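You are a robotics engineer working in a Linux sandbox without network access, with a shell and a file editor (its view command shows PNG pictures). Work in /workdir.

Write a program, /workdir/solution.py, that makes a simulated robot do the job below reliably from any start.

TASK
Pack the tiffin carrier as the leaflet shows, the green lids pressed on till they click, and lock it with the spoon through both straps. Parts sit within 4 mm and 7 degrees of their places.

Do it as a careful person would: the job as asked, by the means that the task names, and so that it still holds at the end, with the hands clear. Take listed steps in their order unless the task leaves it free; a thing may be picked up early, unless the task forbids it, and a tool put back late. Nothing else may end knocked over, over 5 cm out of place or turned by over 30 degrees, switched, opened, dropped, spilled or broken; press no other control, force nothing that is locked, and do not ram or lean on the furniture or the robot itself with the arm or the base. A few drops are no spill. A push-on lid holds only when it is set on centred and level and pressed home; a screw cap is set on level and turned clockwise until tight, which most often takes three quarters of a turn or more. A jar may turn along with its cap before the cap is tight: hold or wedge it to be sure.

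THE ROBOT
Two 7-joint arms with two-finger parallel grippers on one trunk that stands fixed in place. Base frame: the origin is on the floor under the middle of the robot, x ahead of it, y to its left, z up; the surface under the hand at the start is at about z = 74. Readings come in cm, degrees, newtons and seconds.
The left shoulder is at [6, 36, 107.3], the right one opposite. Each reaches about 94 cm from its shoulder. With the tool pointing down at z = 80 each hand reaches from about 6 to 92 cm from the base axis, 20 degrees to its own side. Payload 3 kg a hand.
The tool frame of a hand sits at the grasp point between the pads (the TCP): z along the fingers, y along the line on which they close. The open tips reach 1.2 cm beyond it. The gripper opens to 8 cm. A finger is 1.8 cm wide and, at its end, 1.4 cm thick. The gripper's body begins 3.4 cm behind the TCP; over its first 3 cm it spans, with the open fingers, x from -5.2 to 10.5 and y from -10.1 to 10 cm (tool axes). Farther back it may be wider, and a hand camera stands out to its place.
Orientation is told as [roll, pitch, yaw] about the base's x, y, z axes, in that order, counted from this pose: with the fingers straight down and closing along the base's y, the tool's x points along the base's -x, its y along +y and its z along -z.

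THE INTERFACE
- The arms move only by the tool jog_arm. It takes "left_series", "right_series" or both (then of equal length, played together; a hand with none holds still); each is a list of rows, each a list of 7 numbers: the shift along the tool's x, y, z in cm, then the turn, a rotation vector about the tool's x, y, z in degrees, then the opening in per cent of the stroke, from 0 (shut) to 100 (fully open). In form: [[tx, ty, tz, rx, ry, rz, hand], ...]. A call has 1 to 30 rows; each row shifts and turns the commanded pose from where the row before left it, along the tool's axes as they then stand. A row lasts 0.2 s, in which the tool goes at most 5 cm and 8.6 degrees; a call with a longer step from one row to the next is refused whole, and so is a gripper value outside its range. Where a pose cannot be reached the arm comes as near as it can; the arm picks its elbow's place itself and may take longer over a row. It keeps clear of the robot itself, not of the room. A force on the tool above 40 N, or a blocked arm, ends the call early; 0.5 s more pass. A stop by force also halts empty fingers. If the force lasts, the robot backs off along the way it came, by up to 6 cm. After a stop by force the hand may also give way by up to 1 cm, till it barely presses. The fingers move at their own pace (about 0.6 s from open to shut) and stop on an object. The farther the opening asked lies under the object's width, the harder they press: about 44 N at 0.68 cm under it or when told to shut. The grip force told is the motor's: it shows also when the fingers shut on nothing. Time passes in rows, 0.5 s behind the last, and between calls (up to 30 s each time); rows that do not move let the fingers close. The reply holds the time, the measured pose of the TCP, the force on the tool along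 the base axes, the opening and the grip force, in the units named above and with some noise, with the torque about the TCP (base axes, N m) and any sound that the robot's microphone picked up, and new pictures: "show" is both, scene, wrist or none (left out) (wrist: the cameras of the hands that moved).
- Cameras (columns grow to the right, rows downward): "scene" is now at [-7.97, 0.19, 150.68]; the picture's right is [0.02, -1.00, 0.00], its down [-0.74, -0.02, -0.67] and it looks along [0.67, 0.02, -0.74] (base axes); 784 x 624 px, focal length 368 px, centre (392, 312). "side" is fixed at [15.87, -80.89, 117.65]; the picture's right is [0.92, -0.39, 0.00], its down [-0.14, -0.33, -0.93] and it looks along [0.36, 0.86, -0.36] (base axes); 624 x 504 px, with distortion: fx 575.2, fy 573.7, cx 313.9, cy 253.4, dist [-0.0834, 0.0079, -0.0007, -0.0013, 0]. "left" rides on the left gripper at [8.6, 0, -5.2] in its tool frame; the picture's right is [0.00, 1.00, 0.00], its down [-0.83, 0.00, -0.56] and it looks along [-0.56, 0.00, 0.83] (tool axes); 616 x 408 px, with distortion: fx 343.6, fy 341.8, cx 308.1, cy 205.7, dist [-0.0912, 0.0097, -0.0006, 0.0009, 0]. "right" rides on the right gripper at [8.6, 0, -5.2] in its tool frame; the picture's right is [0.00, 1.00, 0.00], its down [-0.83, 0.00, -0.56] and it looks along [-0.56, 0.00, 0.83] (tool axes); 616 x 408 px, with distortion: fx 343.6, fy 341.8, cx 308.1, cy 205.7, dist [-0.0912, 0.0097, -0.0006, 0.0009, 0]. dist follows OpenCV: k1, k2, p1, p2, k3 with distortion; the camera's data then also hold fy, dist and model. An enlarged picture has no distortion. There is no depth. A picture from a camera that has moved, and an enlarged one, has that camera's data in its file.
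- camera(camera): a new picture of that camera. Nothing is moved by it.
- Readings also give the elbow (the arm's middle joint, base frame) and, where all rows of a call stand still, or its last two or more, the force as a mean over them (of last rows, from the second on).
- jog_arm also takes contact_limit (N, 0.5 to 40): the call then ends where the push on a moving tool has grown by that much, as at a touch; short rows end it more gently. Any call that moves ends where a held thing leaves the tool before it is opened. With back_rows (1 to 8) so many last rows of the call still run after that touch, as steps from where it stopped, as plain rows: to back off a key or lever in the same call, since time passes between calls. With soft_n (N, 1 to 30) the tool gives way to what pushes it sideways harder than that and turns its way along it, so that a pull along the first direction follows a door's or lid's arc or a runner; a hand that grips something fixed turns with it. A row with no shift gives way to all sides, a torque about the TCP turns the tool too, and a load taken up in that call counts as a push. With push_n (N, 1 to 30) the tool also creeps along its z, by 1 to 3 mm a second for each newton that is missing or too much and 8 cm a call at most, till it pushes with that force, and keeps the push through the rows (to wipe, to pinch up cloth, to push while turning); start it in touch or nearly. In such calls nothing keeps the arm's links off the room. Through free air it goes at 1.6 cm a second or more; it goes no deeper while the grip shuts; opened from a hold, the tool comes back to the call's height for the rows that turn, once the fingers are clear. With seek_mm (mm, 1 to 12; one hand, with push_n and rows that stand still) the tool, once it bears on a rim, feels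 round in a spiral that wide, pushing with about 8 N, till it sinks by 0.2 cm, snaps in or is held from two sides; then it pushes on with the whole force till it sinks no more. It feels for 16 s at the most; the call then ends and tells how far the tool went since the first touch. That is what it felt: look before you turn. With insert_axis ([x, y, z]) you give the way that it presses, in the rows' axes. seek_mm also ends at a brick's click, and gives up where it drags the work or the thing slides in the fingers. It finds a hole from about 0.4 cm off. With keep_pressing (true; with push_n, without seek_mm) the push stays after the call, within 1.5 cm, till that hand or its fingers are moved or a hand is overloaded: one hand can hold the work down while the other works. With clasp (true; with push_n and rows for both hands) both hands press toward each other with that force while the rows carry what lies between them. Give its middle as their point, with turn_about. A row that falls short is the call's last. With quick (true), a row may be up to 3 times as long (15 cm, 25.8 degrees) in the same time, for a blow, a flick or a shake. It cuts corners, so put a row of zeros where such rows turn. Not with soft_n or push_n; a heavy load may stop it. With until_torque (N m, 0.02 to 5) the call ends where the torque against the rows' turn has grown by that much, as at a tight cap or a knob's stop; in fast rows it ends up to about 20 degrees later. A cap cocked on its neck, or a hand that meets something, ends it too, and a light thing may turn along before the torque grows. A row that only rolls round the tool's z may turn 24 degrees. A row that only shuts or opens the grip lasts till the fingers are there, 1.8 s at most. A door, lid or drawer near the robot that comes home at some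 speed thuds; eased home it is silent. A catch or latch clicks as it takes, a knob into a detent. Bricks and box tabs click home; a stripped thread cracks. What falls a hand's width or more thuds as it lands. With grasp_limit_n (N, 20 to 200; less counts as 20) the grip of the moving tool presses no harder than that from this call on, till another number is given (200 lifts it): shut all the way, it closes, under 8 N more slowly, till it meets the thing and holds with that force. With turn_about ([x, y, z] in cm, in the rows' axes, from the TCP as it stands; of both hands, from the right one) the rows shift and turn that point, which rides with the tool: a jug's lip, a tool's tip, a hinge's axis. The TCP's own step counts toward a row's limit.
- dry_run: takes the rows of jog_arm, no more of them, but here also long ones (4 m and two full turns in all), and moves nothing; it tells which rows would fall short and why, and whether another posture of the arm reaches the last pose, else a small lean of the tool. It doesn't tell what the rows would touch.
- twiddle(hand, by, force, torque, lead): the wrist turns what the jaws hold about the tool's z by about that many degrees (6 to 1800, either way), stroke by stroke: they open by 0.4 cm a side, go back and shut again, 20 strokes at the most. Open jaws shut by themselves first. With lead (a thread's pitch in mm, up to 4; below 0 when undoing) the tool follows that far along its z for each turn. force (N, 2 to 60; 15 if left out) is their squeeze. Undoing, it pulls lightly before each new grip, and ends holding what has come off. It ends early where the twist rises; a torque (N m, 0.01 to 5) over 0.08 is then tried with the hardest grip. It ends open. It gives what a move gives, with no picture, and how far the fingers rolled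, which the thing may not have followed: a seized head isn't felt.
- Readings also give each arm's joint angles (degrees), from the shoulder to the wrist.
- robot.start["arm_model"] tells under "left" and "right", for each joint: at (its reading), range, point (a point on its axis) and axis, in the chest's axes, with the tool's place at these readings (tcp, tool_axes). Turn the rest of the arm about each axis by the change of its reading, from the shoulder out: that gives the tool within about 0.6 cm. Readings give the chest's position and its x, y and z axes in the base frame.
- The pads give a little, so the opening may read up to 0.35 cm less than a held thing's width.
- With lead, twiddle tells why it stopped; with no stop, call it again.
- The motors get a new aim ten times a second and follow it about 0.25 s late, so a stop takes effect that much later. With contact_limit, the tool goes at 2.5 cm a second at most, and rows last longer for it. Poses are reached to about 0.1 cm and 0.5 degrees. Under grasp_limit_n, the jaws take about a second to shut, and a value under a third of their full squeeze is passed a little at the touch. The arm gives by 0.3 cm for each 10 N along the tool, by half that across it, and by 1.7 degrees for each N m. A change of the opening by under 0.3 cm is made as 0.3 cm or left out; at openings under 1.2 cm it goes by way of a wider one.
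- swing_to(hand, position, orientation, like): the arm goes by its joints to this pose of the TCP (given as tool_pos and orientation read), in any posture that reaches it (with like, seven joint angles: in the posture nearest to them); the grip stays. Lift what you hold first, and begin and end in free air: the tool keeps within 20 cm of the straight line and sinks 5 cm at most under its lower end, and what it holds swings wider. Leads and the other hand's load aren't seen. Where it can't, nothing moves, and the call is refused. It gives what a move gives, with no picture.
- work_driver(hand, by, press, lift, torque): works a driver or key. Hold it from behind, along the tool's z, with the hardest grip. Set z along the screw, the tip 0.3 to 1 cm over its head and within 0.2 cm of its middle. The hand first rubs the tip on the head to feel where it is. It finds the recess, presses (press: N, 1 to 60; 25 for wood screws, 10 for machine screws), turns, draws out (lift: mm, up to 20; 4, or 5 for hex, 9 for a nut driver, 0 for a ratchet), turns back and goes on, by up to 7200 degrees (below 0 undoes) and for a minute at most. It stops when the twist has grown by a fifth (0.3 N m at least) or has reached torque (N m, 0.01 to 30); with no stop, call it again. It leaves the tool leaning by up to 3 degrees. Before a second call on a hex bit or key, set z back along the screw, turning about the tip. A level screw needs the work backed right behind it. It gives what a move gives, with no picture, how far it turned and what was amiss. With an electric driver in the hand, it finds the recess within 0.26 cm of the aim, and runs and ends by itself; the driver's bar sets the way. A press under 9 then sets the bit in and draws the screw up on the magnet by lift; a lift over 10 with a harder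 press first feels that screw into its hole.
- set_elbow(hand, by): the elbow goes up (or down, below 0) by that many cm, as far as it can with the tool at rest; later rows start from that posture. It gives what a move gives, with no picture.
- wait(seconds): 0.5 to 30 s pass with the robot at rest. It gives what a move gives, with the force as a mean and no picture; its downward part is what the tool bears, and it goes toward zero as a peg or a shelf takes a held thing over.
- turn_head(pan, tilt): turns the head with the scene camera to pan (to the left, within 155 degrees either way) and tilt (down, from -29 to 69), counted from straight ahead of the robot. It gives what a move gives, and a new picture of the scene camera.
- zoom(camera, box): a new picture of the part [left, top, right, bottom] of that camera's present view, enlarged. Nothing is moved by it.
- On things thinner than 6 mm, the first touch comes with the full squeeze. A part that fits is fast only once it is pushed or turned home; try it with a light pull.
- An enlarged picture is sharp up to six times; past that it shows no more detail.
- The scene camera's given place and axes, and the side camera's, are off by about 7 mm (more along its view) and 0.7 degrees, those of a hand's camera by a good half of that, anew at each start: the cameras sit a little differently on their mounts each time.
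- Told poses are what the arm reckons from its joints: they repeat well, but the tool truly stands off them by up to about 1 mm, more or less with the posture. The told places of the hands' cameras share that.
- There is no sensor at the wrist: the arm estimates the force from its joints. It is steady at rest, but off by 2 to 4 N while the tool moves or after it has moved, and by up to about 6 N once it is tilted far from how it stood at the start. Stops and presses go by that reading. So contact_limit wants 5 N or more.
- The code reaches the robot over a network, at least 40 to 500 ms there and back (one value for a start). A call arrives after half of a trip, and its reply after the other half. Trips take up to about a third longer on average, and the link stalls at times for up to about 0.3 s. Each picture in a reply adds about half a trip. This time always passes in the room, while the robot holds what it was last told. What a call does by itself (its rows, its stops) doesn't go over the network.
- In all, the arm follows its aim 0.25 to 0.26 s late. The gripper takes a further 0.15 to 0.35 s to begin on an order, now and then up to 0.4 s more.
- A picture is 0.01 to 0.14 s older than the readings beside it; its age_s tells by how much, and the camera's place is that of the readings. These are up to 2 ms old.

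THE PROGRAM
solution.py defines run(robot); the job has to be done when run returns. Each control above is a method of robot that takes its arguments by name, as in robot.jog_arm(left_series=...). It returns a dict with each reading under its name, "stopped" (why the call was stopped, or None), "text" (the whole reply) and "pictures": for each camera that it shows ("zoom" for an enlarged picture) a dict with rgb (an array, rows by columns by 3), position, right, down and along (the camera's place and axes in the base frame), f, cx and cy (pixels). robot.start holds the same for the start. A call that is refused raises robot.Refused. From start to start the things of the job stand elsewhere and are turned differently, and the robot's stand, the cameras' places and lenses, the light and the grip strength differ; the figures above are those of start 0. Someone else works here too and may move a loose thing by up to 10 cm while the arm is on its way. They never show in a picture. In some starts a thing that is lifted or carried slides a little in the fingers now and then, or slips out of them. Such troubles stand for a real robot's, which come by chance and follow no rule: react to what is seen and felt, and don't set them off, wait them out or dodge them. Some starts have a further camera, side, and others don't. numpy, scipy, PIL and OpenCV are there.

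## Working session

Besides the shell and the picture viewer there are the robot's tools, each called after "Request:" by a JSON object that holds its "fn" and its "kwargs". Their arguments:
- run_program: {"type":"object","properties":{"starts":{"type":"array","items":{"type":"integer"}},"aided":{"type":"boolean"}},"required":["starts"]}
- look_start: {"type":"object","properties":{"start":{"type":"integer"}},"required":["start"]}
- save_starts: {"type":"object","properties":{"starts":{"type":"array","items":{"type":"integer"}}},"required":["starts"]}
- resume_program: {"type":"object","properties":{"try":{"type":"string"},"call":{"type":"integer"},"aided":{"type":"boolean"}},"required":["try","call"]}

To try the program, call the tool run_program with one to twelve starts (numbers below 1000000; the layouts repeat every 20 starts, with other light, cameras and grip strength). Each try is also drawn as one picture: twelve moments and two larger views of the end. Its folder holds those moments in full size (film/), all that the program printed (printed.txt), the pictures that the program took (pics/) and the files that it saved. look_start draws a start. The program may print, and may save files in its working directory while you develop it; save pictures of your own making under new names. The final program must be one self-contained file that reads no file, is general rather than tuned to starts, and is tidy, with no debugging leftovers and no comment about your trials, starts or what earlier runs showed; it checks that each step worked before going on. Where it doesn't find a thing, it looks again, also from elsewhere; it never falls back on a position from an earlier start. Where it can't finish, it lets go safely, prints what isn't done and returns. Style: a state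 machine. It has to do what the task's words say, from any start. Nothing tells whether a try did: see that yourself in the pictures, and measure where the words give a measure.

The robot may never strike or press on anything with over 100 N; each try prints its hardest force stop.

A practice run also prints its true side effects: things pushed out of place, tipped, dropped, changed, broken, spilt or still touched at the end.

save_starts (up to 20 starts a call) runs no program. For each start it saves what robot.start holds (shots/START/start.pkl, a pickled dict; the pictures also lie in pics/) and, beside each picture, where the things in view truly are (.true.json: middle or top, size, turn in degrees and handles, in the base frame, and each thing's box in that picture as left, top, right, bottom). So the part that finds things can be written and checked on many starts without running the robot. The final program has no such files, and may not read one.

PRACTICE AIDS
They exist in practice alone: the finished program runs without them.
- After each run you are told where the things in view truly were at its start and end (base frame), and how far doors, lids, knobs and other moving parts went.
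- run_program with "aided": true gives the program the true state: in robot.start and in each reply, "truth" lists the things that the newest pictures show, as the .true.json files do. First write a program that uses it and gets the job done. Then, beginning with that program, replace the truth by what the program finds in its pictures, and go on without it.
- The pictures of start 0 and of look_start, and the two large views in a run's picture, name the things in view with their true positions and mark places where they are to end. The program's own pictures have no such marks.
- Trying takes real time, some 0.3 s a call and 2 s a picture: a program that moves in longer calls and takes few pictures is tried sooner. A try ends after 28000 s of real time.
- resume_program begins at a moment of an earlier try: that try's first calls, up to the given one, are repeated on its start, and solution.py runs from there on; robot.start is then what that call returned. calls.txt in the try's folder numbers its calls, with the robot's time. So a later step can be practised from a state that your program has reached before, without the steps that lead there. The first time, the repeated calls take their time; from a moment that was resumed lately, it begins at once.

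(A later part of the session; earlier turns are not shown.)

```bash
cd /workdir; cat src/p0_base.py src/p3_arm.py src/p4_world.py
```

```text
"""Packs the tiffin carrier in the leaflet's order and locks it with the spoon.

Lengths are in cm and angles in degrees. A pose is a 4x4 matrix. A thing's own
frame has its origin under its middle, z up and x along its straps, ears or shaft.
"""
import collections
import itertools
import operator
from typing import NamedTuple

import cv2
import numpy as np
from scipy.spatial import ConvexHull, cKDTree
from scipy.spatial.transform import Rotation

TABLE = 74.0
TRAY_FLOOR = TABLE + 0.4
CRUISE = TABLE + 29.0
# With the hand at this height the wrist is level with the shoulder, and closest to it.
CRAMPED = TABLE + 12.0
# The middle of what both hands reach with ease.
WORK_MIDDLE = np.array([50.0, 0.0, 0.0])


# ---------------------------------------------------------------- geometry

def shift(x=0.0, y=0.0, z=0.0):
    pose = np.eye(4)
    pose[:3, 3] = x, y, z
    return pose


def turn(x=0.0, y=0.0, z=0.0):
    """The pose of a rotation vector."""
    pose = np.eye(4)
    pose[:3, :3] = cv2.Rodrigues(np.radians([x, y, z]).astype(float))[0]
    return pose


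def turn_of(pose):
    return Rotation.from_matrix(pose[:3, :3]).as_rotvec(degrees=True)


def inverse(pose):
    return np.linalg.inv(pose)


def apply(pose, points):
    return np.asarray(points, float) @ pose[:3, :3].T + pose[:3, 3]


def unit(vectors):
    return vectors / (np.linalg.norm(vectors, axis=-1, keepdims=True) + 1e-12)


def wrap(angle):
    return (angle + 180.0) % 360.0 - 180.0


def yaw_of(pose):
    """The part of a pose's rotation that is about the vertical."""
    return np.degrees(np.arctan2(pose[1, 0] - pose[0, 1], pose[0, 0] + pose[1, 1]))


def tilt_of(pose):
    return np.degrees(np.arccos(np.clip(pose[2, 2], -1.0, 1.0)))


def upright(position, yaw=0.0):
    return shift(*position) @ turn(z=yaw)


def gap(a, b):
    """The horizontal distance between two poses."""
    return float(np.linalg.norm(a[:2, 3] - b[:2, 3]))


def alike(a, b, distance, angle):
    """Whether two poses, their heights aside, are within that distance and angle."""
    return gap(a, b) < distance and np.linalg.norm(turn_of(inverse(a) @ b)) < angle


DOWN = np.diag([-1.0, 1.0, -1.0, 1.0])


def hand_pose(position, yaw=0.0, lean=0.0):
    """Fingers down and camera facing yaw; lean raises the camera's side."""
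    return upright(position, yaw) @ turn(y=lean) @ DOWN


LENS = np.array([[0.0, -0.8275, -0.5615, 8.6], [1.0, 0.0, 0.0, 0.0],
                 [0.0, -0.5615, 0.8275, -5.2], [0.0, 0.0, 0.0, 1.0]])


def look_pose(target, distance, heading, slope):
    """The hand pose whose camera faces heading and looks down on target by slope."""
    pose = hand_pose((0, 0, 0), heading, slope - 55.84)
    pose[:3, 3] = np.asarray(target) - apply(pose @ LENS, (0, 0, distance))
    return pose


def abreast(pose, other):
    """The pose, slid along its own x till it is abreast of the other."""
    return pose @ shift(x=(inverse(pose) @ other)[0, 3])


def raised(pose, z):
    """The pose at another height."""
    return shift(z=z - pose[2, 3]) @ pose


# ---------------------------------------------------------------- the arms

class Slipped(Exception):
    """What a hand held has left it."""


class Blocked(Exception):
    """A hand met something on a way that was thought to be free."""


class Stuck(Exception):
    """The carrier comes along with a part that is drawn out of it."""


class Link:
    """The robot, its latest readings and the number of clicks that it has heard."""

    def __init__(self, robot):
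        self.robot = robot
        self.state = robot.start
        self.clicks = 0

    def call(self, control, **arguments):
        reply = getattr(self.robot, control)(**arguments)
        self.state = {**self.state, **reply}
        self.clicks += any(line.startswith("heard") and ("snap" in line or "click" in line)
                           for line in reply["text"].splitlines())
        return reply

    def picture(self, camera, middle=None, span=None):
        """A camera's picture, or the enlarged part around a pixel."""
        if middle is None:
            return self.call("camera", camera=camera)["pictures"][camera]
        size = np.array(self.robot.start["pictures"][camera]["rgb"].shape[1::-1])
        half = size * span / 2
        middle = np.clip(middle, half, size - half)
        corners = [int(value) for value in (*(middle - half), *(middle + half))]
        return self.call("zoom", camera=camera, box=corners)["pictures"]["zoom"]


class Arm:
    """One arm and its hand.

    load is the width of what it carries, or 0; barred are poses that it has fallen short of."""

    def __init__(self, link, side):
        self.link, self.side = link, side
        self.sign = 1 if side == "left" else -1
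        self.opening, self.load, self.barred = 8.0, 0.0, []
        self.mount = np.eye(4)
        start = link.robot.start
        model = start["arm_model"][side]
        chest = shift(*start["chest position"])
        chest[:3, :3] = np.array(start["chest axes"]).T
        self.home = np.array(model["at"], float)
        self.limits = np.array(model["range"], float)
        self.points = apply(chest, model["point"])
        self.axes = unit(np.array(model["axis"]) @ chest[:3, :3].T)
        tool = shift(*model["tcp"])
        tool[:3, :3] = Rotation.from_matrix(np.array(model["tool_axes"]).T).as_matrix()
        self.tool = chest @ tool

    def reading(self, name):
        return self.link.state[f"{self.side}_{name}"]

    @property
    def pose(self):
        pose = shift(*self.reading("tool_pos"))
        pose[:3, :3] = Rotation.from_euler("xyz", self.reading("orientation"), True).as_matrix()
        return pose @ DOWN

    @property
    def width(self):
        return self.reading("width")

    @property
    def holds(self):
        return self.reading("gripper_force") > 0.9 and self.width > 0.12

    def look(self, target=None, hiders=()):
        """The view of the hand's camera, enlarged around a target if one is given."""
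        hiders = [*fingers(self.pose, self.width), *hiders]
        if target is None:
            return View(self.link.picture(self.side), self.mount, hiders)
        middle = Camera(self.pose @ LENS, self.mount).project(target)[0]
        return View(self.link.picture(self.side, middle, 0.5), self.mount, hiders)

    def azimuth(self, pose):
        x, y = pose[:2, 3] - self.points[0, :2]
        return np.degrees(np.arctan2(y, x))

    def split(self, pose, near=None):
        """Position, yaw and tilt of a pose; the yaw is close to near, or to the wrist's middle."""
        if near is None:
            near = self.azimuth(pose) + self.sign * self.limits[6].mean()
        level = pose @ DOWN
        yaw = near + wrap(yaw_of(level) - near)
        return np.r_[pose[:3, 3], yaw, turn_of(turn(z=-yaw) @ level)]

    def chain(self, angles):
        """The joints' points and axes, and the tool's pose, at these joint angles."""
        pose, points, axes = np.eye(4), [], []
        for point, axis, angle in zip(self.points, self.axes, angles - self.home):
            points.append(pose[:3, :3] @ point + pose[:3, 3])
            axes.append(pose[:3, :3] @ axis)
            step = turn(*(axis * angle))
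            step[:3, 3] = point - step[:3, :3] @ point
            pose = pose @ step
        return np.array(points), np.array(axes), pose @ self.tool

    def solve(self, pose):
        """Joint angles that give the pose with the elbow as high as may be, or None."""
        low, high = (self.limits + (3, -3)).T
        angles = np.array([-self.sign * self.azimuth(pose), 10, 0, 110, 0, 60, 0], float)
        angles[6] = self.sign * (self.split(pose)[3] - self.azimuth(pose))
        for _ in range(40):
            angles = np.clip(angles, low, high)
            points, axes, tool = self.chain(angles)
            error = np.r_[pose[:3, 3] - tool[:3, 3], 0.5 * turn_of(pose @ inverse(tool)),
                          -0.01 * angles[2]]
            slope = np.vstack([np.radians(np.cross(axes, tool[:3, 3] - points)).T, 0.5 * axes.T,
                               0.01 * np.eye(7)[2]])
            for _ in range(2):
                step = np.linalg.solve(slope.T @ slope + 1e-5 * np.eye(7), slope.T @ error)
                slope[:, (angles <= low) & (step < 0) | (angles >= high) & (step > 0)] = 0.0
            if np.abs(step).max() < 0.5:
                return angles if np.abs(error[:6]).max() < 0.4 else None
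            angles = angles + step * min(1.0, 20.0 / np.abs(step).max())
        return None

    def links(self, angles):
        """Points along the middle of the wrist and the forearm."""
        points, axes, _ = self.chain(angles)
        wrist = points[5] + np.outer((-6, 0, 6), axes[5])
        return np.vstack([wrist, np.linspace(points[5], points[3], 6)[1:]])

    def body(self, hand):
        """Points on the hand and the forearm, with the hand at that pose."""
        points = [apply(hand, PALM.room), *(finger.room for finger in fingers(hand, self.width))]
        angles = self.solve(hand)
        if angles is not None:
            points += [middle + box(*[(-4.0, 4.0)] * 3) for middle in self.links(angles)]
        return np.vstack(points)

    def strain(self, pose, obstacles):
        """How awkward the pose is for the arm: 0 is easy, and infinity cannot be done."""
        angles = self.solve(pose)
        if (angles is None or abs(angles[2]) > 80
                or any(alike(pose, other, 2.0, 6.0) for other in self.barred)):
            return np.inf
        tall = obstacles[obstacles[:, 2] > pose[2, 3] + 6]
        if len(tall) and np.linalg.norm(tall[:, None] - self.links(angles), axis=2).min() < 7.0:
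            return np.inf
        spare = np.minimum(angles - self.limits[:, 0], self.limits[:, 1] - angles)
        return (abs(angles[2]) / 80 + np.maximum(1 - spare / 25, 0).sum()
                + max(0.0, 70 - angles[3]) / 30)

    def jog(self, rows, **options):
        grip = 100.0 * self.opening / 8.0
        series = [[*map(float, row), grip] for row in rows]
        reply = self.link.call("jog_arm", **{self.side + "_series": series}, **options)
        slack = "left the tool" in (reply["stopped"] or "") and not self.holds
        if self.load and (slack or self.width < self.load - 0.18):
            self.load = 0.0
            raise Slipped
        return reply["stopped"]

    def grip(self, opening):
        self.opening, self.load = opening, 0.0
        self.jog(np.zeros((3, 6)))

    def pinch(self, opening):
        """Shuts on soft food in the smallest strokes, a bit further each time, till it is felt."""
        for aim in np.arange(opening, opening - 0.41, -0.05):
            for stroke in (aim + 0.32, aim, aim):
                self.grip(stroke)
            if self.holds and self.width < opening - 0.03:
                break

    def move(self, goal, step=3.5, unwind=False, **options):
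        """Goes straight to the goal, and tells whether nothing stopped it.

        It turns the short way, or with unwind the way that the wrist allows. What is held level
        at both ends stays level."""
        wrist = self.sign * self.reading("joint angles")[6]
        here = self.split(self.pose, self.azimuth(self.pose) + wrist)
        there = self.split(goal, None if unwind else here[3])
        for _ in range(12):
            change = there - here
            count = 1 + int(max(np.linalg.norm(change[:3]) / step,
                                (abs(change[3]) + np.linalg.norm(change[4:])) / 8.0))
            last = count <= 28
            batch = np.linspace(here, there, count + 1)[1:None if last else min(count, 31)]
            poses = [upright(stop[:3], stop[3]) @ turn(*stop[4:]) @ DOWN for stop in batch]
            moves = [inverse(a) @ b for a, b in zip([self.pose, *poses], poses)]
            rows = [np.r_[move[:3, 3], turn_of(move)] for move in moves]
            stopped = self.jog(rows + [np.zeros(6)] * (2 * last), **options)
            if stopped and "left the tool" not in stopped:
                return False
            if last and not stopped:
                if "out of reach" in self.link.state["text"] and self.miss(goal) > 0.25:
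                    self.barred.append(goal)
                return True
            done = np.argmin([self.miss(pose) for pose in poses]) if stopped else -1
            here = self.split(self.pose, batch[done][3])
        return False

    def swing(self, goal):
        """Goes to the goal by its joints, in its plain posture, if that way stays high enough."""
        now, angles = np.array(self.reading("joint angles")), self.solve(goal)
        if angles is None or min(self.chain(between)[2][2, 3]
                                 for between in np.linspace(now, angles, 12)) < CRUISE - 2.5:
            return False
        orientation = Rotation.from_matrix((goal @ DOWN)[:3, :3]).as_euler("xyz", True)
        try:
            reply = self.link.call("swing_to", hand=self.side, position=goal[:3, 3].tolist(),
                                   orientation=orientation.tolist(), like=angles.tolist())
        except self.link.robot.Refused:
            return False
        if reply["stopped"]:
            raise Blocked
        return True

    def travel(self, goal):
        """Goes to the goal over the top of everything."""
        up, over = (raised(pose, max(pose[2, 3], CRUISE)) for pose in (self.pose, goal))
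        if self.miss(up) > 1.0 or not self.load and abs(self.width - self.opening) > 0.5:
            if not self.move(up):
                raise Blocked
        if self.load or not self.swing(over):
            if not self.move(over, unwind=True):
                raise Blocked
            self.lift_elbow()
        if goal[2, 3] < CRUISE and (self.miss(over) > 2.0 or not self.move(goal, step=2.5)):
            raise Blocked

    def park(self):
        """Goes out of the way of the other arm and of the head's camera."""
        place = hand_pose((32, 62 * self.sign, CRUISE + 5))
        if self.miss(place) > 3.0:
            self.travel(place)

    def miss(self, goal):
        """How far the hand is from the goal; a degree counts as 0.15 cm."""
        error = inverse(goal) @ self.pose
        return max(np.linalg.norm(error[:3, 3]), 0.15 * np.linalg.norm(turn_of(error)))

    def settle(self, goal):
        """Goes to a goal close by as exactly as it can, and tells whether it is there."""
        for _ in range(3):
            if self.miss(goal) < 0.045 or not self.move(goal, step=1.5):
                break
        return self.miss(goal) < 0.25

    def feel(self, goal, limit=6.0):
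        """Goes on to the goal or till it is held up, gently at the end; returns the way left."""
        way = goal[:3, 3] - self.pose[:3, 3]
        missing, way = np.linalg.norm(way), unit(way)
        for _ in range(4):
            free = missing < 1.5 or self.move(shift(*-way) @ goal, step=0.5, contact_limit=limit)
            free = free and self.move(goal, step=0.2, contact_limit=limit)
            before, missing = missing, (goal[:3, 3] - self.pose[:3, 3]) @ way
            if free or missing < 0.3 or missing > before - 0.2:
                break
        return missing

    def lift_elbow(self):
        """Brings the elbow back up where turns of the wrist have swung it out."""
        angles = self.solve(self.pose)
        if angles is not None:
            sunk = self.chain(angles)[0][3, 2] - self.reading("elbow")[2]
            if sunk > 2.0:
                self.link.call("set_elbow", hand=self.side, by=float(sunk))


# ---------------------------------------------------------------- what is where

# How much likeness it takes to believe a sighting.
GLIMPSED, CONFIRMED, FOUND, RECOGNISED, CERTAIN = 0.22, 0.29, 0.35, 0.45, 0.6
# Any pale, straight edge looks a little like the spoon's shaft.
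DOUBT = {"spoon": 0.22}
# The distance and the turn within which a moved carrier is looked for.
FAR = (11.0, 15.0)
SPOON_REST = 0.9
# The heights over a tray, and the tilts, from which a part that has fallen is fitted.
PERCHES = (0.3, 2.6, 5.2)
TILTS = [(0, 0), *circle(22.0, 0.0, count=6)[:, :2]]
FALLEN = (1.0, 1.0, 1.5, 12.0, 12.0, 5.0)
KINDS = ("rice tin", "tiffin lid", "chutney pot", "green lid", "empty tin", "carrier",
         "inner plate", "handle", "spoon", "idli")


class World:
    """The fixtures, the loose parts and the carrier, each where it was last seen.

    misses are the hand poses in which a part could not be taken or put in."""

    def __init__(self):
        self.things, self.misses = [], []
        self.carrier = Thing("carrier", shift(z=TABLE), Stack([Thing("frame", np.eye(4))]))

    def named(self, *names):
        return [thing for thing in self.things if thing.name in names]

    def others(self, *but):
        """The things that can hide something."""
        return [thing for thing in self.things if thing not in but and thing.name not in TRAYS]

    def obstacles(self, *but):
        rooms = [thing.room for thing in self.things if thing not in but]
        return np.vstack([np.zeros((0, 3)), *rooms])

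    def floor(self, pose):
        """The height of the tray or the table under a pose."""
        for tray in self.named(*TRAYS):
            if np.abs(inverse(tray.pose) @ pose)[:2, 3].max() < 15.5:
                return TRAY_FLOOR
        return TABLE

    def in_carrier(self, thing):
        return thing is not self.carrier and (thing.pose[2, 3] > TABLE + 12.0
                                              or gap(thing.pose, self.carrier.pose) < 6.0)

    def lies_flat(self, pose):
        return tilt_of(pose) < 2.5 and pose[2, 3] < TRAY_FLOOR + SPOON_REST + 0.1

    def levels(self, thing):
        """The heights at which the thing may stand."""
        if self.in_carrier(thing) or not self.lies_flat(thing.pose):
            return [thing.pose[2, 3]]
        floor = self.floor(thing.pose)
        return [floor + SPOON_REST, floor] if thing.name == "spoon" else [floor]

    def pack(self, part):
        self.carrier.shape = Stack([*self.carrier.shape.parts, part])

    def forget(self, thing):
        self.things = [other for other in self.things if other is not thing]

    def find(self, views, name, count=1):
        """Adds up to count things of a kind that the views show, and tells whether it did."""
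        if name == "carrier":
            seed = self.carrier
        elif name in FIXTURES:
            seed = Thing(name, upright((0, 0, TABLE), -90))
        else:
            seed = Thing(name, shift(z=TRAY_FLOOR + SPOON_REST * (name == "spoon")))
        others = self.named(*TRAYS) if name in TRAYS else self.others()
        if name == "carrier" and len(seed.shape.parts) > 1:
            matches = [refine(view, seed.at(seed.pose), others, *FAR) for view in views]
            candidates = [(match.likeness, match.thing) for match in matches]
        else:
            candidates = detect(views, seed, others)
        found = []
        for likeness, thing in sorted(candidates, key=lambda pair: -pair[0]):
            apart = all(gap(thing.pose, other.pose) > 3.5 for other in (*others, *found))
            clear = likeness - DOUBT.get(name, 0) > (GLIMPSED if name in FIXTURES else RECOGNISED)
            if apart and clear and len(found) < count:
                found.append(thing)
        if found and name == "carrier":
            self.carrier.pose, found = found[0].pose, [self.carrier]
        self.things += found
        return bool(found)

    def find_fallen(self, views, name):
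        """Adds a part that may lie tilted or on top of another, and tells whether it did.

        Where something else is known to stand, the part has to show more clearly."""
        others, known = self.others(), self.named("leaflet", name)
        seeds = [seed for z in PERCHES if len(views) > 1
                 for seed in detect(views, Thing(name, shift(z=TRAY_FLOOR + z)), known)]
        best, found = CERTAIN + DOUBT.get(name, 0) / 2, []
        for _, thing in sorted(seeds, key=lambda seed: -seed[0])[:8]:
            middle = shift(*thing.shape.middle)
            starts = (thing.pose @ middle @ turn(*tilt) @ inverse(middle) for tilt in TILTS)
            likeness, thing.pose = fit_free(views, thing, others, starts, FALLEN)
            rivals = [other.name for other in others if gap(other.pose, thing.pose) < 2.0]
            likeness -= 0.14 * bool(rivals)
            if likeness > best and tilt_of(thing.pose) < 40 and not (
                    name in rivals or self.in_carrier(thing)):
                best, found = likeness, [thing]
        self.things += [thing.at(levelled(views, thing, others)) for thing in found]
        return bool(found)

    def locate(self, view, thing, hiders=()):
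        """Corrects a thing's pose if the view shows it close by, and tells whether it does."""
        others = [*self.others(thing), *hiders]
        near, far = (max((refine(view, thing.at(raised(thing.pose, z)), others, *reach)
                          for z in self.levels(thing)), key=lambda match: match.likeness)
                     for reach in ((), FAR if thing is self.carrier else (2.5, 8.0)))
        match = far if far.likeness > near.likeness + 0.08 else near
        in_place = gap(match.thing.pose, thing.pose) < 0.4
        if match.likeness - DOUBT.get(thing.name, 0) < (CONFIRMED if in_place else FOUND):
            return False
        thing.pose = match.thing.pose
        return True

    def follow(self, view, thing):
        """Looks all over the view for a thing that was moved, and tells whether it is there."""
        known = self.things
        self.forget(thing)
        if self.find([view], thing.name):
            return True
        self.things = known
        return False

    def vantage(self, arm, pose, wanted, held=(), away_from=()):
        """The hand's pose, shifted sideways to where its camera sees the wanted things best."""
        def sight(hand):
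            hiders = [*fingers(hand, arm.opening), *(part.at(hand @ part.pose) for part in held)]
            camera = Camera(hand @ LENS, arm.mount, hiders)
            shares = [camera.share(thing, self.others(thing)) for thing in wanted]
            return min(shares) + np.mean(shares) - 0.005 * gap(hand, pose)

        hands = [shift(*offset) @ pose for offset in grid((-10, 10), (-10, 10), 5.0)]
        hands = [hand for hand in hands if all(gap(hand, other) > 11 for other in away_from)]
        obstacles = self.obstacles()
        return next((hand for hand in sorted(hands, key=sight, reverse=True)
                     if arm.strain(hand, obstacles) < 2.0), pose)


def levelled(views, thing, others):
    """A fitted part's pose without the tilts that the views do not clearly show."""
    likeness = np.mean([Match(view, thing, others, 3).likeness for view in views])
    yaw = yaw_of(thing.pose)
    for pitch in (0.0, turn_of(turn(z=-yaw) @ thing.pose)[1]):
        start = upright(thing.middle, yaw) @ turn(y=pitch) @ shift(*-thing.shape.middle)
        freedom = np.multiply(FALLEN, (1, 1, 1, 0, pitch != 0, 1))
        plain, pose = fit_free(views, thing, others, [start], freedom)
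        if plain > likeness - 0.06:
            return pose
    return thing.pose


def fit_free(sightings, thing, others, starts, freedom):
    """Fits a part that may be tilted, from each start in turn till one fits well."""
    freedom = np.multiply(freedom, [1] * 5 + [1 if thing.shape.period else 0.01])
    best = 0.0, thing.pose
    for start, reaches in itertools.product(starts, ((10, 5, 3), (24, 12, 6, 3))):
        guess = thing.at(start.copy())
        matches = fit([(view, guess) for view in sightings], {guess: freedom}, others, (), reaches)
        likeness = np.mean([match.likeness for match in matches])
        if likeness > best[0] + 0.02:
            best = likeness, guess.pose
        if likeness > 0.62:
            break
    return best
```

```bash
cd /workdir; cat src/p6_job.py
```

```text
# ---------------------------------------------------------------- the state machine

# How often a state may run for one step.
VISITS = 20
# How far a thing is likely to be off, along and about its own axes.
ANY_WAY = (0.3, 0.3, 0.3, 4.0, 4.0, 2.0)
UP_OR_DOWN = (0.003, 0.1, 0.5, 0.3, 4.0, 0.01)
LEVEL = (0.003, 0.1, 0.5, 0.3, 0.3, 0.01)
UPRIGHT = (0.3, 0.3, 0.3, 0.1, 0.1, 0.01)
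AS_GRIPPED = (0.15, 0.2, 0.2, 0.5, 2.0, 1.0)
PUSHED = (0.5, 0.05, 0.05, 0.1, 2.0, 0.3)
# How a part may have slid and swung in the jaws.
SLIPS = [(0, 0), (0.25, 0), (-0.25, 0), (0, 7), (0, -7)]
# A part that has sunk farther than this in the jaws is taken anew.
SAG = 0.6
# The offsets of the aim, one for each go at lowering a part.
FEELERS = [(0, 0), (0, 0), (0.15, 0), (-0.15, 0), (0, 0.25), (0, -0.25), (0.3, 0), (-0.3, 0)]


class Job:
    """Each state is a method that does its piece of the work and returns the next state."""

    def __init__(self, robot):
        self.link = Link(robot)
        self.arms = [Arm(self.link, side) for side in ("left", "right")]
        self.world = World()
        self.head_mount, self.calibrated = np.eye(4), False
        self.todo = list(STEPS)
        self.visits, self.sought = collections.Counter(), set()
        self.plan = self.in_hand = self.origin = self.last_seen = None
        self.head_view = self.side_mount = self.lid = None
        self.clicks = 0

    def run(self):
        state = self.survey
        while state is not None:
            self.visits[state] += 1
            if self.visits[state] > VISITS:
                state = self.give_up
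            try:
                state = state()
            except Slipped:
                state = self.recover
            except Stuck:
                state = self.release
            except (Blocked, self.link.robot.Refused):
                state = self.back_off

    # ---- what the states share

    @property
    def step(self):
        return self.todo[0]

    @property
    def handling(self):
        return HANDLING[self.step.name]

    @property
    def arm(self):
        return self.plan.arm

    @property
    def held(self):
        return Thing(self.step.name, self.arm.pose @ self.in_hand)

    def other(self, arm):
        return self.arms[arm is self.arms[0]]

    def hand_for(self, pose):
        """The hand's pose that gives the held part a pose in the carrier's frame.

        After jams on the way down it feels around that pose."""
        go = 0 if self.step.name == "spoon" else self.visits[self.unjam]
        feeler = shift(*FEELERS[go % len(FEELERS)])
        return self.world.carrier.pose @ feeler @ pose @ inverse(self.in_hand)

    def overview(self):
        """Finds the fixtures with the head's camera, and returns its enlarged views around them."""
        world = self.world
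        for arm in self.arms:
            arm.park()
        self.head_view = whole = View(self.link.picture("scene"), self.head_mount)
        for name in FIXTURES:
            if not world.named(name):
                world.find([whole], name)
        ends = [tray.pose[:3, 3] for tray in world.named(*TRAYS)]
        if len(ends) < 2:
            ends = [(WORK_MIDDLE[0], arm.points[0, 1], TABLE) for arm in self.arms]
        return [View(self.link.picture("scene", middle, 0.34), self.head_mount)
                for middle in whole.project(np.linspace(*ends, 3))[0]]

    def look_down(self, arm, target, distance, aside, slope):
        """The hand camera's view of a point from over everything, or None if out of reach."""
        heading = arm.azimuth(shift(*target)) + arm.sign * aside
        obstacles = self.world.obstacles()
        for extra in (0, 3, 6, 9):
            hand = look_pose(target, distance + extra, heading, slope)
            if (hand[2, 3] > TABLE + 23 and clearance(hand, arm.width, obstacles) > 2.5
                    and arm.strain(hand, obstacles) < 2.0):
                self.other(arm).park()
                arm.travel(hand)
                return arm.look()
        return None

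    def measure_held(self, view):
        """Corrects the held part's pose in the hand, and tells whether it still sits well there."""
        held, carrier, handling = self.held, self.world.carrier, self.handling
        if view.share(held, [carrier]) < 0.6 * Camera(view.told, view.mount).share(held, ()):
            return True
        slips = [shift(x) @ turn(y=tilt) for x, tilt in SLIPS[:None if handling.guided else 1]]
        starts = [shift(z=-sag) @ held.pose @ slip for slip in slips for sag in (0, 0.4, 0.8, -0.3)]
        freedom = ANY_WAY if handling.guided else LEVEL if handling.soft else UP_OR_DOWN
        likeness, pose = fit_free([view], held, [carrier], starts, freedom)
        if (likeness < (GLIMPSED if handling.soft else FOUND)
                or tilt_of(inverse(held.pose) @ pose) > (15 if handling.guided else 8)):
            if handling.soft and not self.arm.holds:
                raise Slipped
            return handling.soft
        if not handling.guided:
            pose[:3, :3] = held.pose[:3, :3]
        self.in_hand = inverse(self.arm.pose) @ pose
        return (self.plan.hold @ self.in_hand)[2, 3] > -SAG

    def has_room(self):
        """Whether the hand can take the part to its place the way that it now holds it."""
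        goal, obstacles = self.hand_for(self.plan.release), self.world.obstacles()
        return (clearance(goal, self.handling.loose, obstacles) > -0.3
                and self.arm.strain(goal, obstacles) < np.inf)

    def take_bearings(self):
        """Measures the held part and the carrier in one view; tells whether the part can go in."""
        world, carrier, view = self.world, self.world.carrier, self.arm.look()
        spoon, before = self.step.name == "spoon", carrier.pose
        if not spoon and not self.measure_held(view):
            return False
        view.hiders = [*view.hiders, self.held]
        if not world.locate(view, carrier):
            world.forget(carrier)
            return False
        if spoon and gap(before, carrier.pose) < 0.6:
            # This view runs along the spoon's way, and tells little of how long that is.
            carrier.pose = abreast(carrier.pose, before)
        return self.has_room()

    # ---- finding things

    def survey(self):
        """Takes stock of the table with the head's camera."""
        self.world.things = []
        views = self.overview()
        for name in filter(self.lacking, KINDS):
            self.world.find(views, name, self.lacking(name))
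        return self.choose if self.calibrated else self.calibrate

    def lacking(self, name):
        """How many things of a kind are still needed, and not known to be anywhere."""
        needed = sum(step.name == name for step in self.todo) + (name == "carrier")
        return max(0, needed - len(self.world.named(name)))

    def missing(self):
        """The kind of thing to look for, if any; later parts are looked for only once."""
        later = (step.name for step in self.todo if step.name not in self.sought)
        return next(filter(self.lacking, ("carrier", self.step.name, *later)), None)

    def calibrate(self):
        """Finds out how the cameras sit, from views all round the parts on each side."""
        world, offsets, seen = self.world, [], []
        loose = world.named(*HANDLING)
        middle = np.mean([thing.pose[1, 3] for thing in world.named("carrier") or loose] or [0.0])
        for arm in self.arms:
            group = [thing for thing in loose if arm.sign * (thing.pose[1, 3] - middle) > 0
                     and world.floor(thing.pose) > TABLE]
            if len(group) < 2:
                return self.survey
            target = np.mean([thing.pose[:3, 3] for thing in group], axis=0) + (0, 0, 2)
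            views = [self.look_down(arm, target, 30, aside, slope)
                     for aside, slope in ((90, 75), (10, 60), (-80, 75), (-170, 70))]
            views = [view for view in views if view]
            offsets.append(sweep(views[0], Thing("group", np.eye(4), Stack(group)), (), 5.0))
            for thing in group:
                thing.pose = offsets[-1] @ thing.pose
            group = [thing for thing in group
                     if refine(views[0], thing, world.others(thing), 1.8).likeness > FOUND]
            fit(list(itertools.product(views, group)), {thing: standing(thing) for thing in group},
                world.others(), [(arm.mount, [0.4] * 6)], (12, 8, 4, 2))
            seen += group
        view = self.head_view
        self.head_mount[:] = inverse(view.told) @ np.mean(offsets, axis=0) @ view.pose
        fit([(view, thing) for thing in seen], {}, (), [(self.head_mount, [0.7] * 6)], (8, 4, 2))
        self.calibrated = True
        return self.survey

    def search(self):
        """Looks for what is missing: where it was, with the head, and all over the table."""
        name = self.missing()
        self.sought.add(name)
        if any(self.sightings(name)) or name != self.missing():
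            return self.choose
        may_be_inside = self.visits[self.lift] and self.visits[self.search] < 3
        return self.inspect if may_be_inside else self.give_up

    def sightings(self, name):
        """Looks for a thing in one way after another, and yields whether it was found."""
        def from_above(place, count):
            arm = self.arms[int(place[1] < 0)]
            views = (self.look_down(arm, (*place, TABLE), 36, aside, 75) for aside in (0, -90, 90))
            return list(itertools.islice(filter(None, views), count))

        world, may_have_fallen = self.world, name == self.step.name and self.last_seen is not None
        places = [(x, y) for y in (-50, -25, 0, 25, 50) for x in (45, 70)]
        if may_have_fallen:
            views = from_above(self.last_seen[:2, 3], 2)
            yield world.find_fallen(views, name) or world.find(views, name)
        yield world.find(self.overview(), name)
        for place in places:
            views = from_above(place, 1 + may_have_fallen)
            yield world.find_fallen(views, name) or world.find(views, name)

    # ---- taking a part

    def choose(self):
        """Picks the part, the arm and the hold for the next step."""
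        if not self.todo:
            return self.finish
        if self.missing():
            return self.search
        plan = (best_plan(self.arms, self.world, self.step)
                or rescue_plan(self.arms, self.world, self.step))
        if plan is None:
            return self.survey
        self.plan = plan
        self.other(self.arm).park()
        if self.world.in_carrier(plan.thing):
            self.arm.opening = self.handling.loose
            self.arm.travel(raised(self.grasp_pose(), CRUISE))
            return self.grasp
        return self.approach

    def approach(self):
        """Looks at the part and its neighbours from high up, and at the part from close by."""
        arm, world, thing = self.arm, self.world, self.plan.thing
        arm.opening = self.handling.wide
        near = [other for other in world.others(thing) if other.name != "leaflet"
                and gap(other.pose, thing.pose) < (24 if other is world.carrier else 15)]
        wanted = [thing, *(other for other in near if other is world.carrier)]
        arm.travel(world.vantage(arm, raised(self.grasp_pose(), CRUISE), wanted))
        view, moved = arm.look(), False
        for other in (thing, *near):
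            if view.share(other, world.others(other)) > 0.5 and not world.locate(view, other):
                moved |= world.follow(view, other)
        if moved:
            return self.choose
        arm.travel(shift(z=8) @ self.grasp_pose())
        if world.locate(arm.look(), thing):
            return self.grasp
        self.last_seen = thing.pose
        world.forget(thing)
        return self.choose

    def grasp_pose(self):
        """The planned hold on the part where it is now, with the finger tips off the floor."""
        hand = self.plan.thing.pose @ self.plan.twist @ self.plan.hold
        tips = apply(hand, box((-0.9, 0.9), (-3.5, 3.5), (1.2,)))[:, 2].min()
        return shift(z=max(0.0, self.world.floor(hand) + 0.12 - tips)) @ hand

    def grasp(self):
        """Feels its way down around the part, and checks that the jaws shut on it."""
        arm, thing, hand = self.arm, self.plan.thing, self.grasp_pose()
        inside = self.world.in_carrier(thing)
        above = raised(hand, CRUISE - 4) if inside else shift(*3.0 * thing.pose[:3, 2]) @ hand
        if arm.settle(above) and arm.feel(hand) < 0.4:
            (arm.pinch if self.handling.soft else arm.grip)(self.handling.tight)
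            if arm.holds and abs(arm.width - self.handling.width) < 0.35:
                arm.load = arm.width
                self.in_hand = inverse(arm.pose) @ thing.pose @ self.plan.twist
                self.in_hand[1, 3] = inverse(self.plan.hold)[1, 3]
                self.origin = self.origin if inside else thing.pose @ self.plan.twist
                self.world.forget(thing)
                return self.lift
            arm.grip(self.handling.loose if inside else self.handling.wide)
        self.world.misses.append(hand)
        arm.move(raised(arm.pose, CRUISE), step=1.5)
        self.last_seen = thing.pose
        self.world.forget(thing)
        return self.inspect if inside else self.choose

    def lift(self):
        """Takes the part up, or out the way it went in."""
        arm, held, place = self.arm, self.held, self.world.carrier.pose @ self.plan.place
        if not self.world.in_carrier(held):
            arm.move(shift(z=4.0) @ arm.pose, step=0.8)
        elif held.name == "spoon" and gap(held.pose, place) < 1.0 and is_threaded(held.pose, place):
            return self.slide
        else:
            self.withdraw()
        self.clicks = self.link.clicks
        return self.carry if self.plan.direct else self.set_aside

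    def set_aside(self):
        """Puts the part back, or down where both arms reach it, to be taken anew."""
        arm, world, pose = self.arm, self.world, self.origin
        if not (self.plan.direct and world.lies_flat(pose)
                and arm.strain(pose @ inverse(self.in_hand), world.obstacles()) < np.inf):
            pose = resting_place(self.arms, arm, world, self.step.name, self.in_hand)
        if pose is None:
            return self.give_up
        self.put_down(pose)
        return self.choose

    def put_down(self, pose):
        arm, hand = self.arm, pose @ inverse(self.in_hand)
        self.other(arm).park()
        arm.travel(shift(z=6.0) @ hand)
        arm.feel(hand)
        arm.grip(self.handling.wide)
        self.world.things.append(Thing(self.step.name, pose))
        arm.move(raised(arm.pose, CRUISE), step=2.0)

    # ---- putting it in

    def carry(self):
        """Brings the part over the carrier, and looks whether that still stands where it did."""
        arm, world = self.arm, self.world
        over = raised(self.hand_for(entry(self.step.name, self.plan.release)), CRUISE)
        arm.travel(world.vantage(arm, over, [world.carrier], [Thing(self.step.name, self.in_hand)]))
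        return self.align if self.take_bearings() else self.set_aside

    def align(self):
        """Lines the part up with its way in, till a look leaves nothing to correct."""
        way_in = entry(self.step.name, self.plan.release)
        if self.arm.pose[2, 3] > CRUISE - 1:
            self.arm.travel(self.hand_for(way_in))
        if self.step.name == "spoon":
            return self.aim_spoon
        for _ in range(3):
            self.arm.settle(self.hand_for(way_in))
            if not self.take_bearings():
                return self.set_aside
            if self.arm.miss(self.hand_for(way_in)) < 0.3:
                break
        return self.lower if self.arm.settle(self.hand_for(way_in)) else self.set_aside

    def lower(self):
        """Takes the part down, and feels whether it gets to its place."""
        arm, handling, release = self.arm, self.handling, self.plan.release
        halt = raised(release, STRAP_TOP - 0.7) if handling.guided else shift(z=2.0) @ release
        if arm.feel(self.hand_for(halt)) > 0.3:
            return self.unjam
        if not handling.guided and self.carrier_moved():
            return self.unjam
        missing = arm.feel(self.hand_for(release))
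        return self.release if missing + min(handling.drop, 0.0) < 0.4 else self.unjam

    def carrier_moved(self):
        """Whether a look from inside the carrier, too close to measure it, shows a shift."""
        carrier = self.world.carrier
        before = carrier.pose
        self.world.locate(self.arm.look(hiders=[self.held]), carrier)
        seen, carrier.pose = carrier.pose, before
        return gap(seen, before) > 0.6

    def aim_spoon(self):
        """Measures the spoon against the carrier from above and from aside, and corrects its aim.

        The other hand takes both views. If it cannot get above, the holder's own view has to do."""
        arm, helper, world = self.arm, self.other(self.arm), self.world
        way_in, carrier = entry("spoon", self.plan.place), world.carrier
        way = [self.hand_for(way_in), self.hand_for(self.plan.place)]
        there = arm.settle(way[0])
        above = lookout(helper, arm, world, self.held, way[:1], FROM_ABOVE)
        aside = lookout(helper, arm, world, self.held, way, FROM_ASIDE)
        if not there or aside is None:
            return self.set_aside
        tip = apply(self.held.pose, SPOON_TIP)
        views = [arm.look() if above is None else self.helper_view(tip, above),
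                 self.helper_view(tip, aside)]
        world.locate(views[0], carrier, [self.held])
        for view in views:
            view.mount = self.side_mount = view.mount.copy()
        matches = fit([(view, carrier) for view in views], {carrier: standing(carrier)},
                      [self.held], [(view.mount, [0.2] * 6) for view in views], (12, 6, 3))
        starts = [arm.pose @ turn(y=tilt) @ self.in_hand
                  for tilt in sorted(np.arange(-30.0, 30.1, 1.5), key=abs)]
        likeness, pose = fit_free(views, self.held, [carrier], starts, AS_GRIPPED)
        if min(likeness, *(match.quality for match in matches)) < FOUND:
            helper.park()
            return self.carry if self.visits[self.aim_spoon] % 2 else self.set_aside
        self.in_hand = inverse(arm.pose) @ pose
        if arm.miss(self.hand_for(way_in)) > 0.3 and self.visits[self.aim_spoon] % 4:
            return self.aim_spoon if self.has_room() else self.set_aside
        arm.settle(self.hand_for(way_in))
        return self.thread

    def helper_view(self, target, pose=None):
        """The other hand's view around a point, from a pose or from where it is."""
        arm, helper = self.arm, self.other(self.arm)
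        if pose is not None and helper.miss(pose) > 3.0:
            helper.travel(pose)
        return helper.look(target, [Thing("palm", arm.pose, PALM), *fingers(arm.pose, arm.width)])

    def thread(self):
        """Slides the spoon through the straps, and watches at each that it pushes nothing along."""
        arm, carrier, place = self.arm, self.world.carrier, self.plan.place
        home = self.step.seat + SPOON_TIP[0]
        for tip in (-STRAP + 0.8, STRAP + 0.8):
            if arm.feel(self.hand_for(place @ shift(x=tip - home))) > 0.3:
                return self.unjam
            hole = (0, 0, np.mean(HOLE))
            view = self.helper_view(apply(carrier.pose, hole))
            view.mount, guess = self.side_mount, carrier.at(carrier.pose.copy())
            fit([(view, guess)], {guess: PUSHED}, [self.held], (), (20, 8, 3))
            if abs(apply(inverse(carrier.pose) @ guess.pose, hole)[0]) > 0.35:
                return self.unjam
        return self.release if arm.feel(self.hand_for(place)) < 0.25 else self.unjam

    def slide(self):
        """Moves a spoon that is already through both straps along to its place."""
        goal = abreast(self.held.pose, self.world.carrier.pose @ self.plan.place)
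        self.arm.feel(goal @ inverse(self.in_hand))
        return self.release

    def unjam(self):
        """Takes a part that did not get to its place back out, for another go."""
        print(f"The {self.step.name} did not go home.")
        self.withdraw()
        if self.visits[self.unjam] % 4:
            return self.align
        self.world.misses.append(self.hand_for(self.plan.release))
        return self.set_aside

    def withdraw(self):
        """If the held part is on its way into the carrier, takes it back out along that way.

        The spoon can bind in the straps, so it goes bit by bit, with an eye on the carrier."""
        arm, carrier, name = self.arm, self.world.carrier, self.step.name
        start, end = (apply(carrier.pose, pose[:3, 3])
                      for pose in (entry(name, self.plan.release), self.plan.release))
        out, here = unit(start - end), self.held.pose[:3, 3]
        way = (start - here) @ out
        if way < 0.3 or np.linalg.norm(start - here - way * out) > 7.0:
            return
        count = int(np.ceil(way / 3.5)) if name == "spoon" else 1
        for _ in range(count):
            arm.move(shift(*way / count * out) @ arm.pose, step=0.6)
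            if name == "spoon":
                before = carrier.pose
                self.world.locate(arm.look(), carrier, [self.held])
                if (carrier.pose - before)[:3, 3] @ out > 1.5:
                    raise Stuck
                carrier.pose = before

    def release(self):
        """Opens the jaws a little, and draws the hand straight up."""
        arm, self.last_seen = self.arm, self.held.pose
        arm.grip(self.handling.loose)
        self.other(arm).park()
        arm.move(shift(z=3.0) @ arm.pose, step=0.5)
        arm.move(raised(arm.pose, CRUISE), step=2.0)
        return self.inspect

    def inspect(self):
        """Looks whether the part sits in a seat that was free; if it does, the step is done."""
        world, carrier, name = self.world, self.world.carrier, self.step.name
        views = self.two_views()
        part, place = self.find_inside(views)
        if part is None:
            return self.choose
        lid, clicked = name == "green lid", self.link.clicks > self.clicks
        seated = (gap(place, part.pose) < 0.4 and tilt_of(part.pose) < 7.0
                  and abs(part.pose[2, 3] - place[2, 3]) < (0.9 if lid else 0.45))
        if name == "spoon":
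            seated = seated and gap(place, part.pose) < 0.3 and is_threaded(part.pose, place)
        if lid and not clicked and seated and self.visits[self.press] < 2 * self.visits[self.lift]:
            self.lid = part.at(upright((*part.pose[:2, 3], place[2, 3])))
            return self.press
        if not (clicked if lid else seated):
            world.things.append(part)
            return self.choose
        part.pose = place
        fit([(view, part) for view in views], {part: standing(part, 0.3, 1.0)}, [carrier],
            reaches=(6, 3))
        world.pack(part.at(inverse(carrier.pose) @ part.pose))
        self.todo.pop(0)
        for record in (self.visits, world.misses, *(arm.barred for arm in self.arms)):
            record.clear()
        return self.choose

    def find_inside(self, views):
        """The part and its seat, if the views show it at a free one; the planned seat comes first.

        After a slip the part may be anywhere, so it has to show more clearly."""
        carrier, name = self.world.carrier, self.step.name
        parts = carrier.shape.parts
        places = sorted((carrier.pose @ poses[0] for poses in free_seats(parts, self.step)),
                        key=lambda place: gap(place, carrier.pose @ self.plan.place))
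        for view in views if name in AMID_STEEL else ():
            top = [part for part in parts if part.name == self.step.base][-1]
            view.make_grey(apply(carrier.pose @ top.pose, BARE_STEEL))
        least = RECOGNISED if self.visits[self.recover] > self.visits[self.search] else FOUND
        for place in places:
            part = Thing(name, place, AMID_STEEL.get(name))
            out = (entry(name, place) - place)[:3, 3] / 5 if name == "spoon" else np.eye(3)[2]
            starts = [sweep(views[0], part.at(shift(*short * out) @ place), [carrier], radius)
                      for short, radius in ((0, 1.5), (1, 3.0), (2, 3.0))]
            starts += [place @ OVER_STRAP] * (name == "spoon")
            likeness, part.pose = fit_free(views, part, [carrier], [place, *starts],
                                           UPRIGHT if self.handling.soft else ANY_WAY)
            if (likeness > least + DOUBT.get(name, 0) / 2
                    and not is_packed(parts, name, inverse(carrier.pose) @ part.pose)):
                return part, min(places, key=lambda place: gap(place, part.pose))
        return None, None

    def two_views(self):
        """Views of the part's place from two points apart, with the carrier measured in them."""
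        arm, world, carrier = self.arm, self.world, self.world.carrier
        arm.opening = 8.0
        self.other(arm).park()
        views, hands = [], []
        for _ in range(2):
            part = Thing(self.step.name, carrier.pose @ self.plan.place)
            over = raised(part.pose @ self.plan.hold, CRUISE)
            hands.append(world.vantage(arm, over, [part, carrier], away_from=hands))
            arm.travel(hands[-1])
            views.append(arm.look())
            world.locate(views[-1], carrier, [part])
        fit([(view, carrier) for view in views], {carrier: standing(carrier)}, [part], (), (4, 2))
        return views

    def press(self):
        """Presses the lid with the shut fingers, harder each time, and listens for its click."""
        choice = press_pose([self.arm, self.other(self.arm)], self.world, self.lid)
        if choice is None:
            return self.give_up
        arm, hand = choice
        self.other(arm).park()
        arm.opening = 0.0
        arm.travel(raised(hand, TABLE + STRAP_TOP + 3))
        arm.settle(raised(hand, TABLE + STRAP_TOP + 3))
        arm.feel(shift(z=1.0) @ hand)
        for limit in (8, 18, 30):
            if self.link.clicks == self.clicks:
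                arm.move(shift(z=-0.04 * limit) @ hand, step=0.15, contact_limit=limit)
        arm.move(shift(z=2.0) @ hand, step=0.5)
        arm.move(raised(hand, CRUISE), step=2.0)
        return self.inspect

    # ---- troubles and ends

    def recover(self):
        """When the grip has gone slack, looks whether the part is gone, and where it must be."""
        arm, self.last_seen = self.arm, self.held.pose
        if abs(arm.width - self.handling.width) < min(0.25, self.handling.width / 2):
            arm.load = arm.width
            self.withdraw()
            if fit_free([arm.look()], self.held, [self.world.carrier], [self.held.pose],
                        UP_OR_DOWN)[0] > FOUND:
                return self.carry
        print(f"The {self.step.name} slipped out of the hand.")
        arm.grip(self.handling.loose)
        arm.move(raised(arm.pose, max(arm.pose[2, 3], CRUISE)), step=1.5)
        return self.inspect if gap(self.last_seen, self.world.carrier.pose) < 14.0 else self.choose

    def back_off(self):
        """After a blocked or refused move, lifts the hands and goes on from what can be seen."""
        print("A move was held up.")
        for arm in self.arms:
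            if arm.load:
                self.withdraw()
            if arm.pose[2, 3] < CRUISE:
                arm.move(raised(arm.pose, CRUISE), step=1.0)
        return self.carry if any(arm.load for arm in self.arms) else self.survey

    def finish(self):
        """Clears the hands."""
        for arm in self.arms:
            arm.park()
        print("The carrier is packed and locked.")

    def give_up(self):
        """Puts down what is held, clears the hands and tells what is left."""
        def put_back():
            self.withdraw()
            self.put_down(self.origin)

        def let_go():
            self.arm.grip(self.handling.loose)

        holding = self.plan and self.arm.load
        for action in (*((put_back, let_go) if holding else ()), *(arm.park for arm in self.arms)):
            try:
                action()
            except (Slipped, Stuck, Blocked, self.link.robot.Refused):
                print("A move was held up.")
        print("Not done:", ", ".join(step.name for step in self.todo) or "nothing")


def run(robot):
    Job(robot).run()
```

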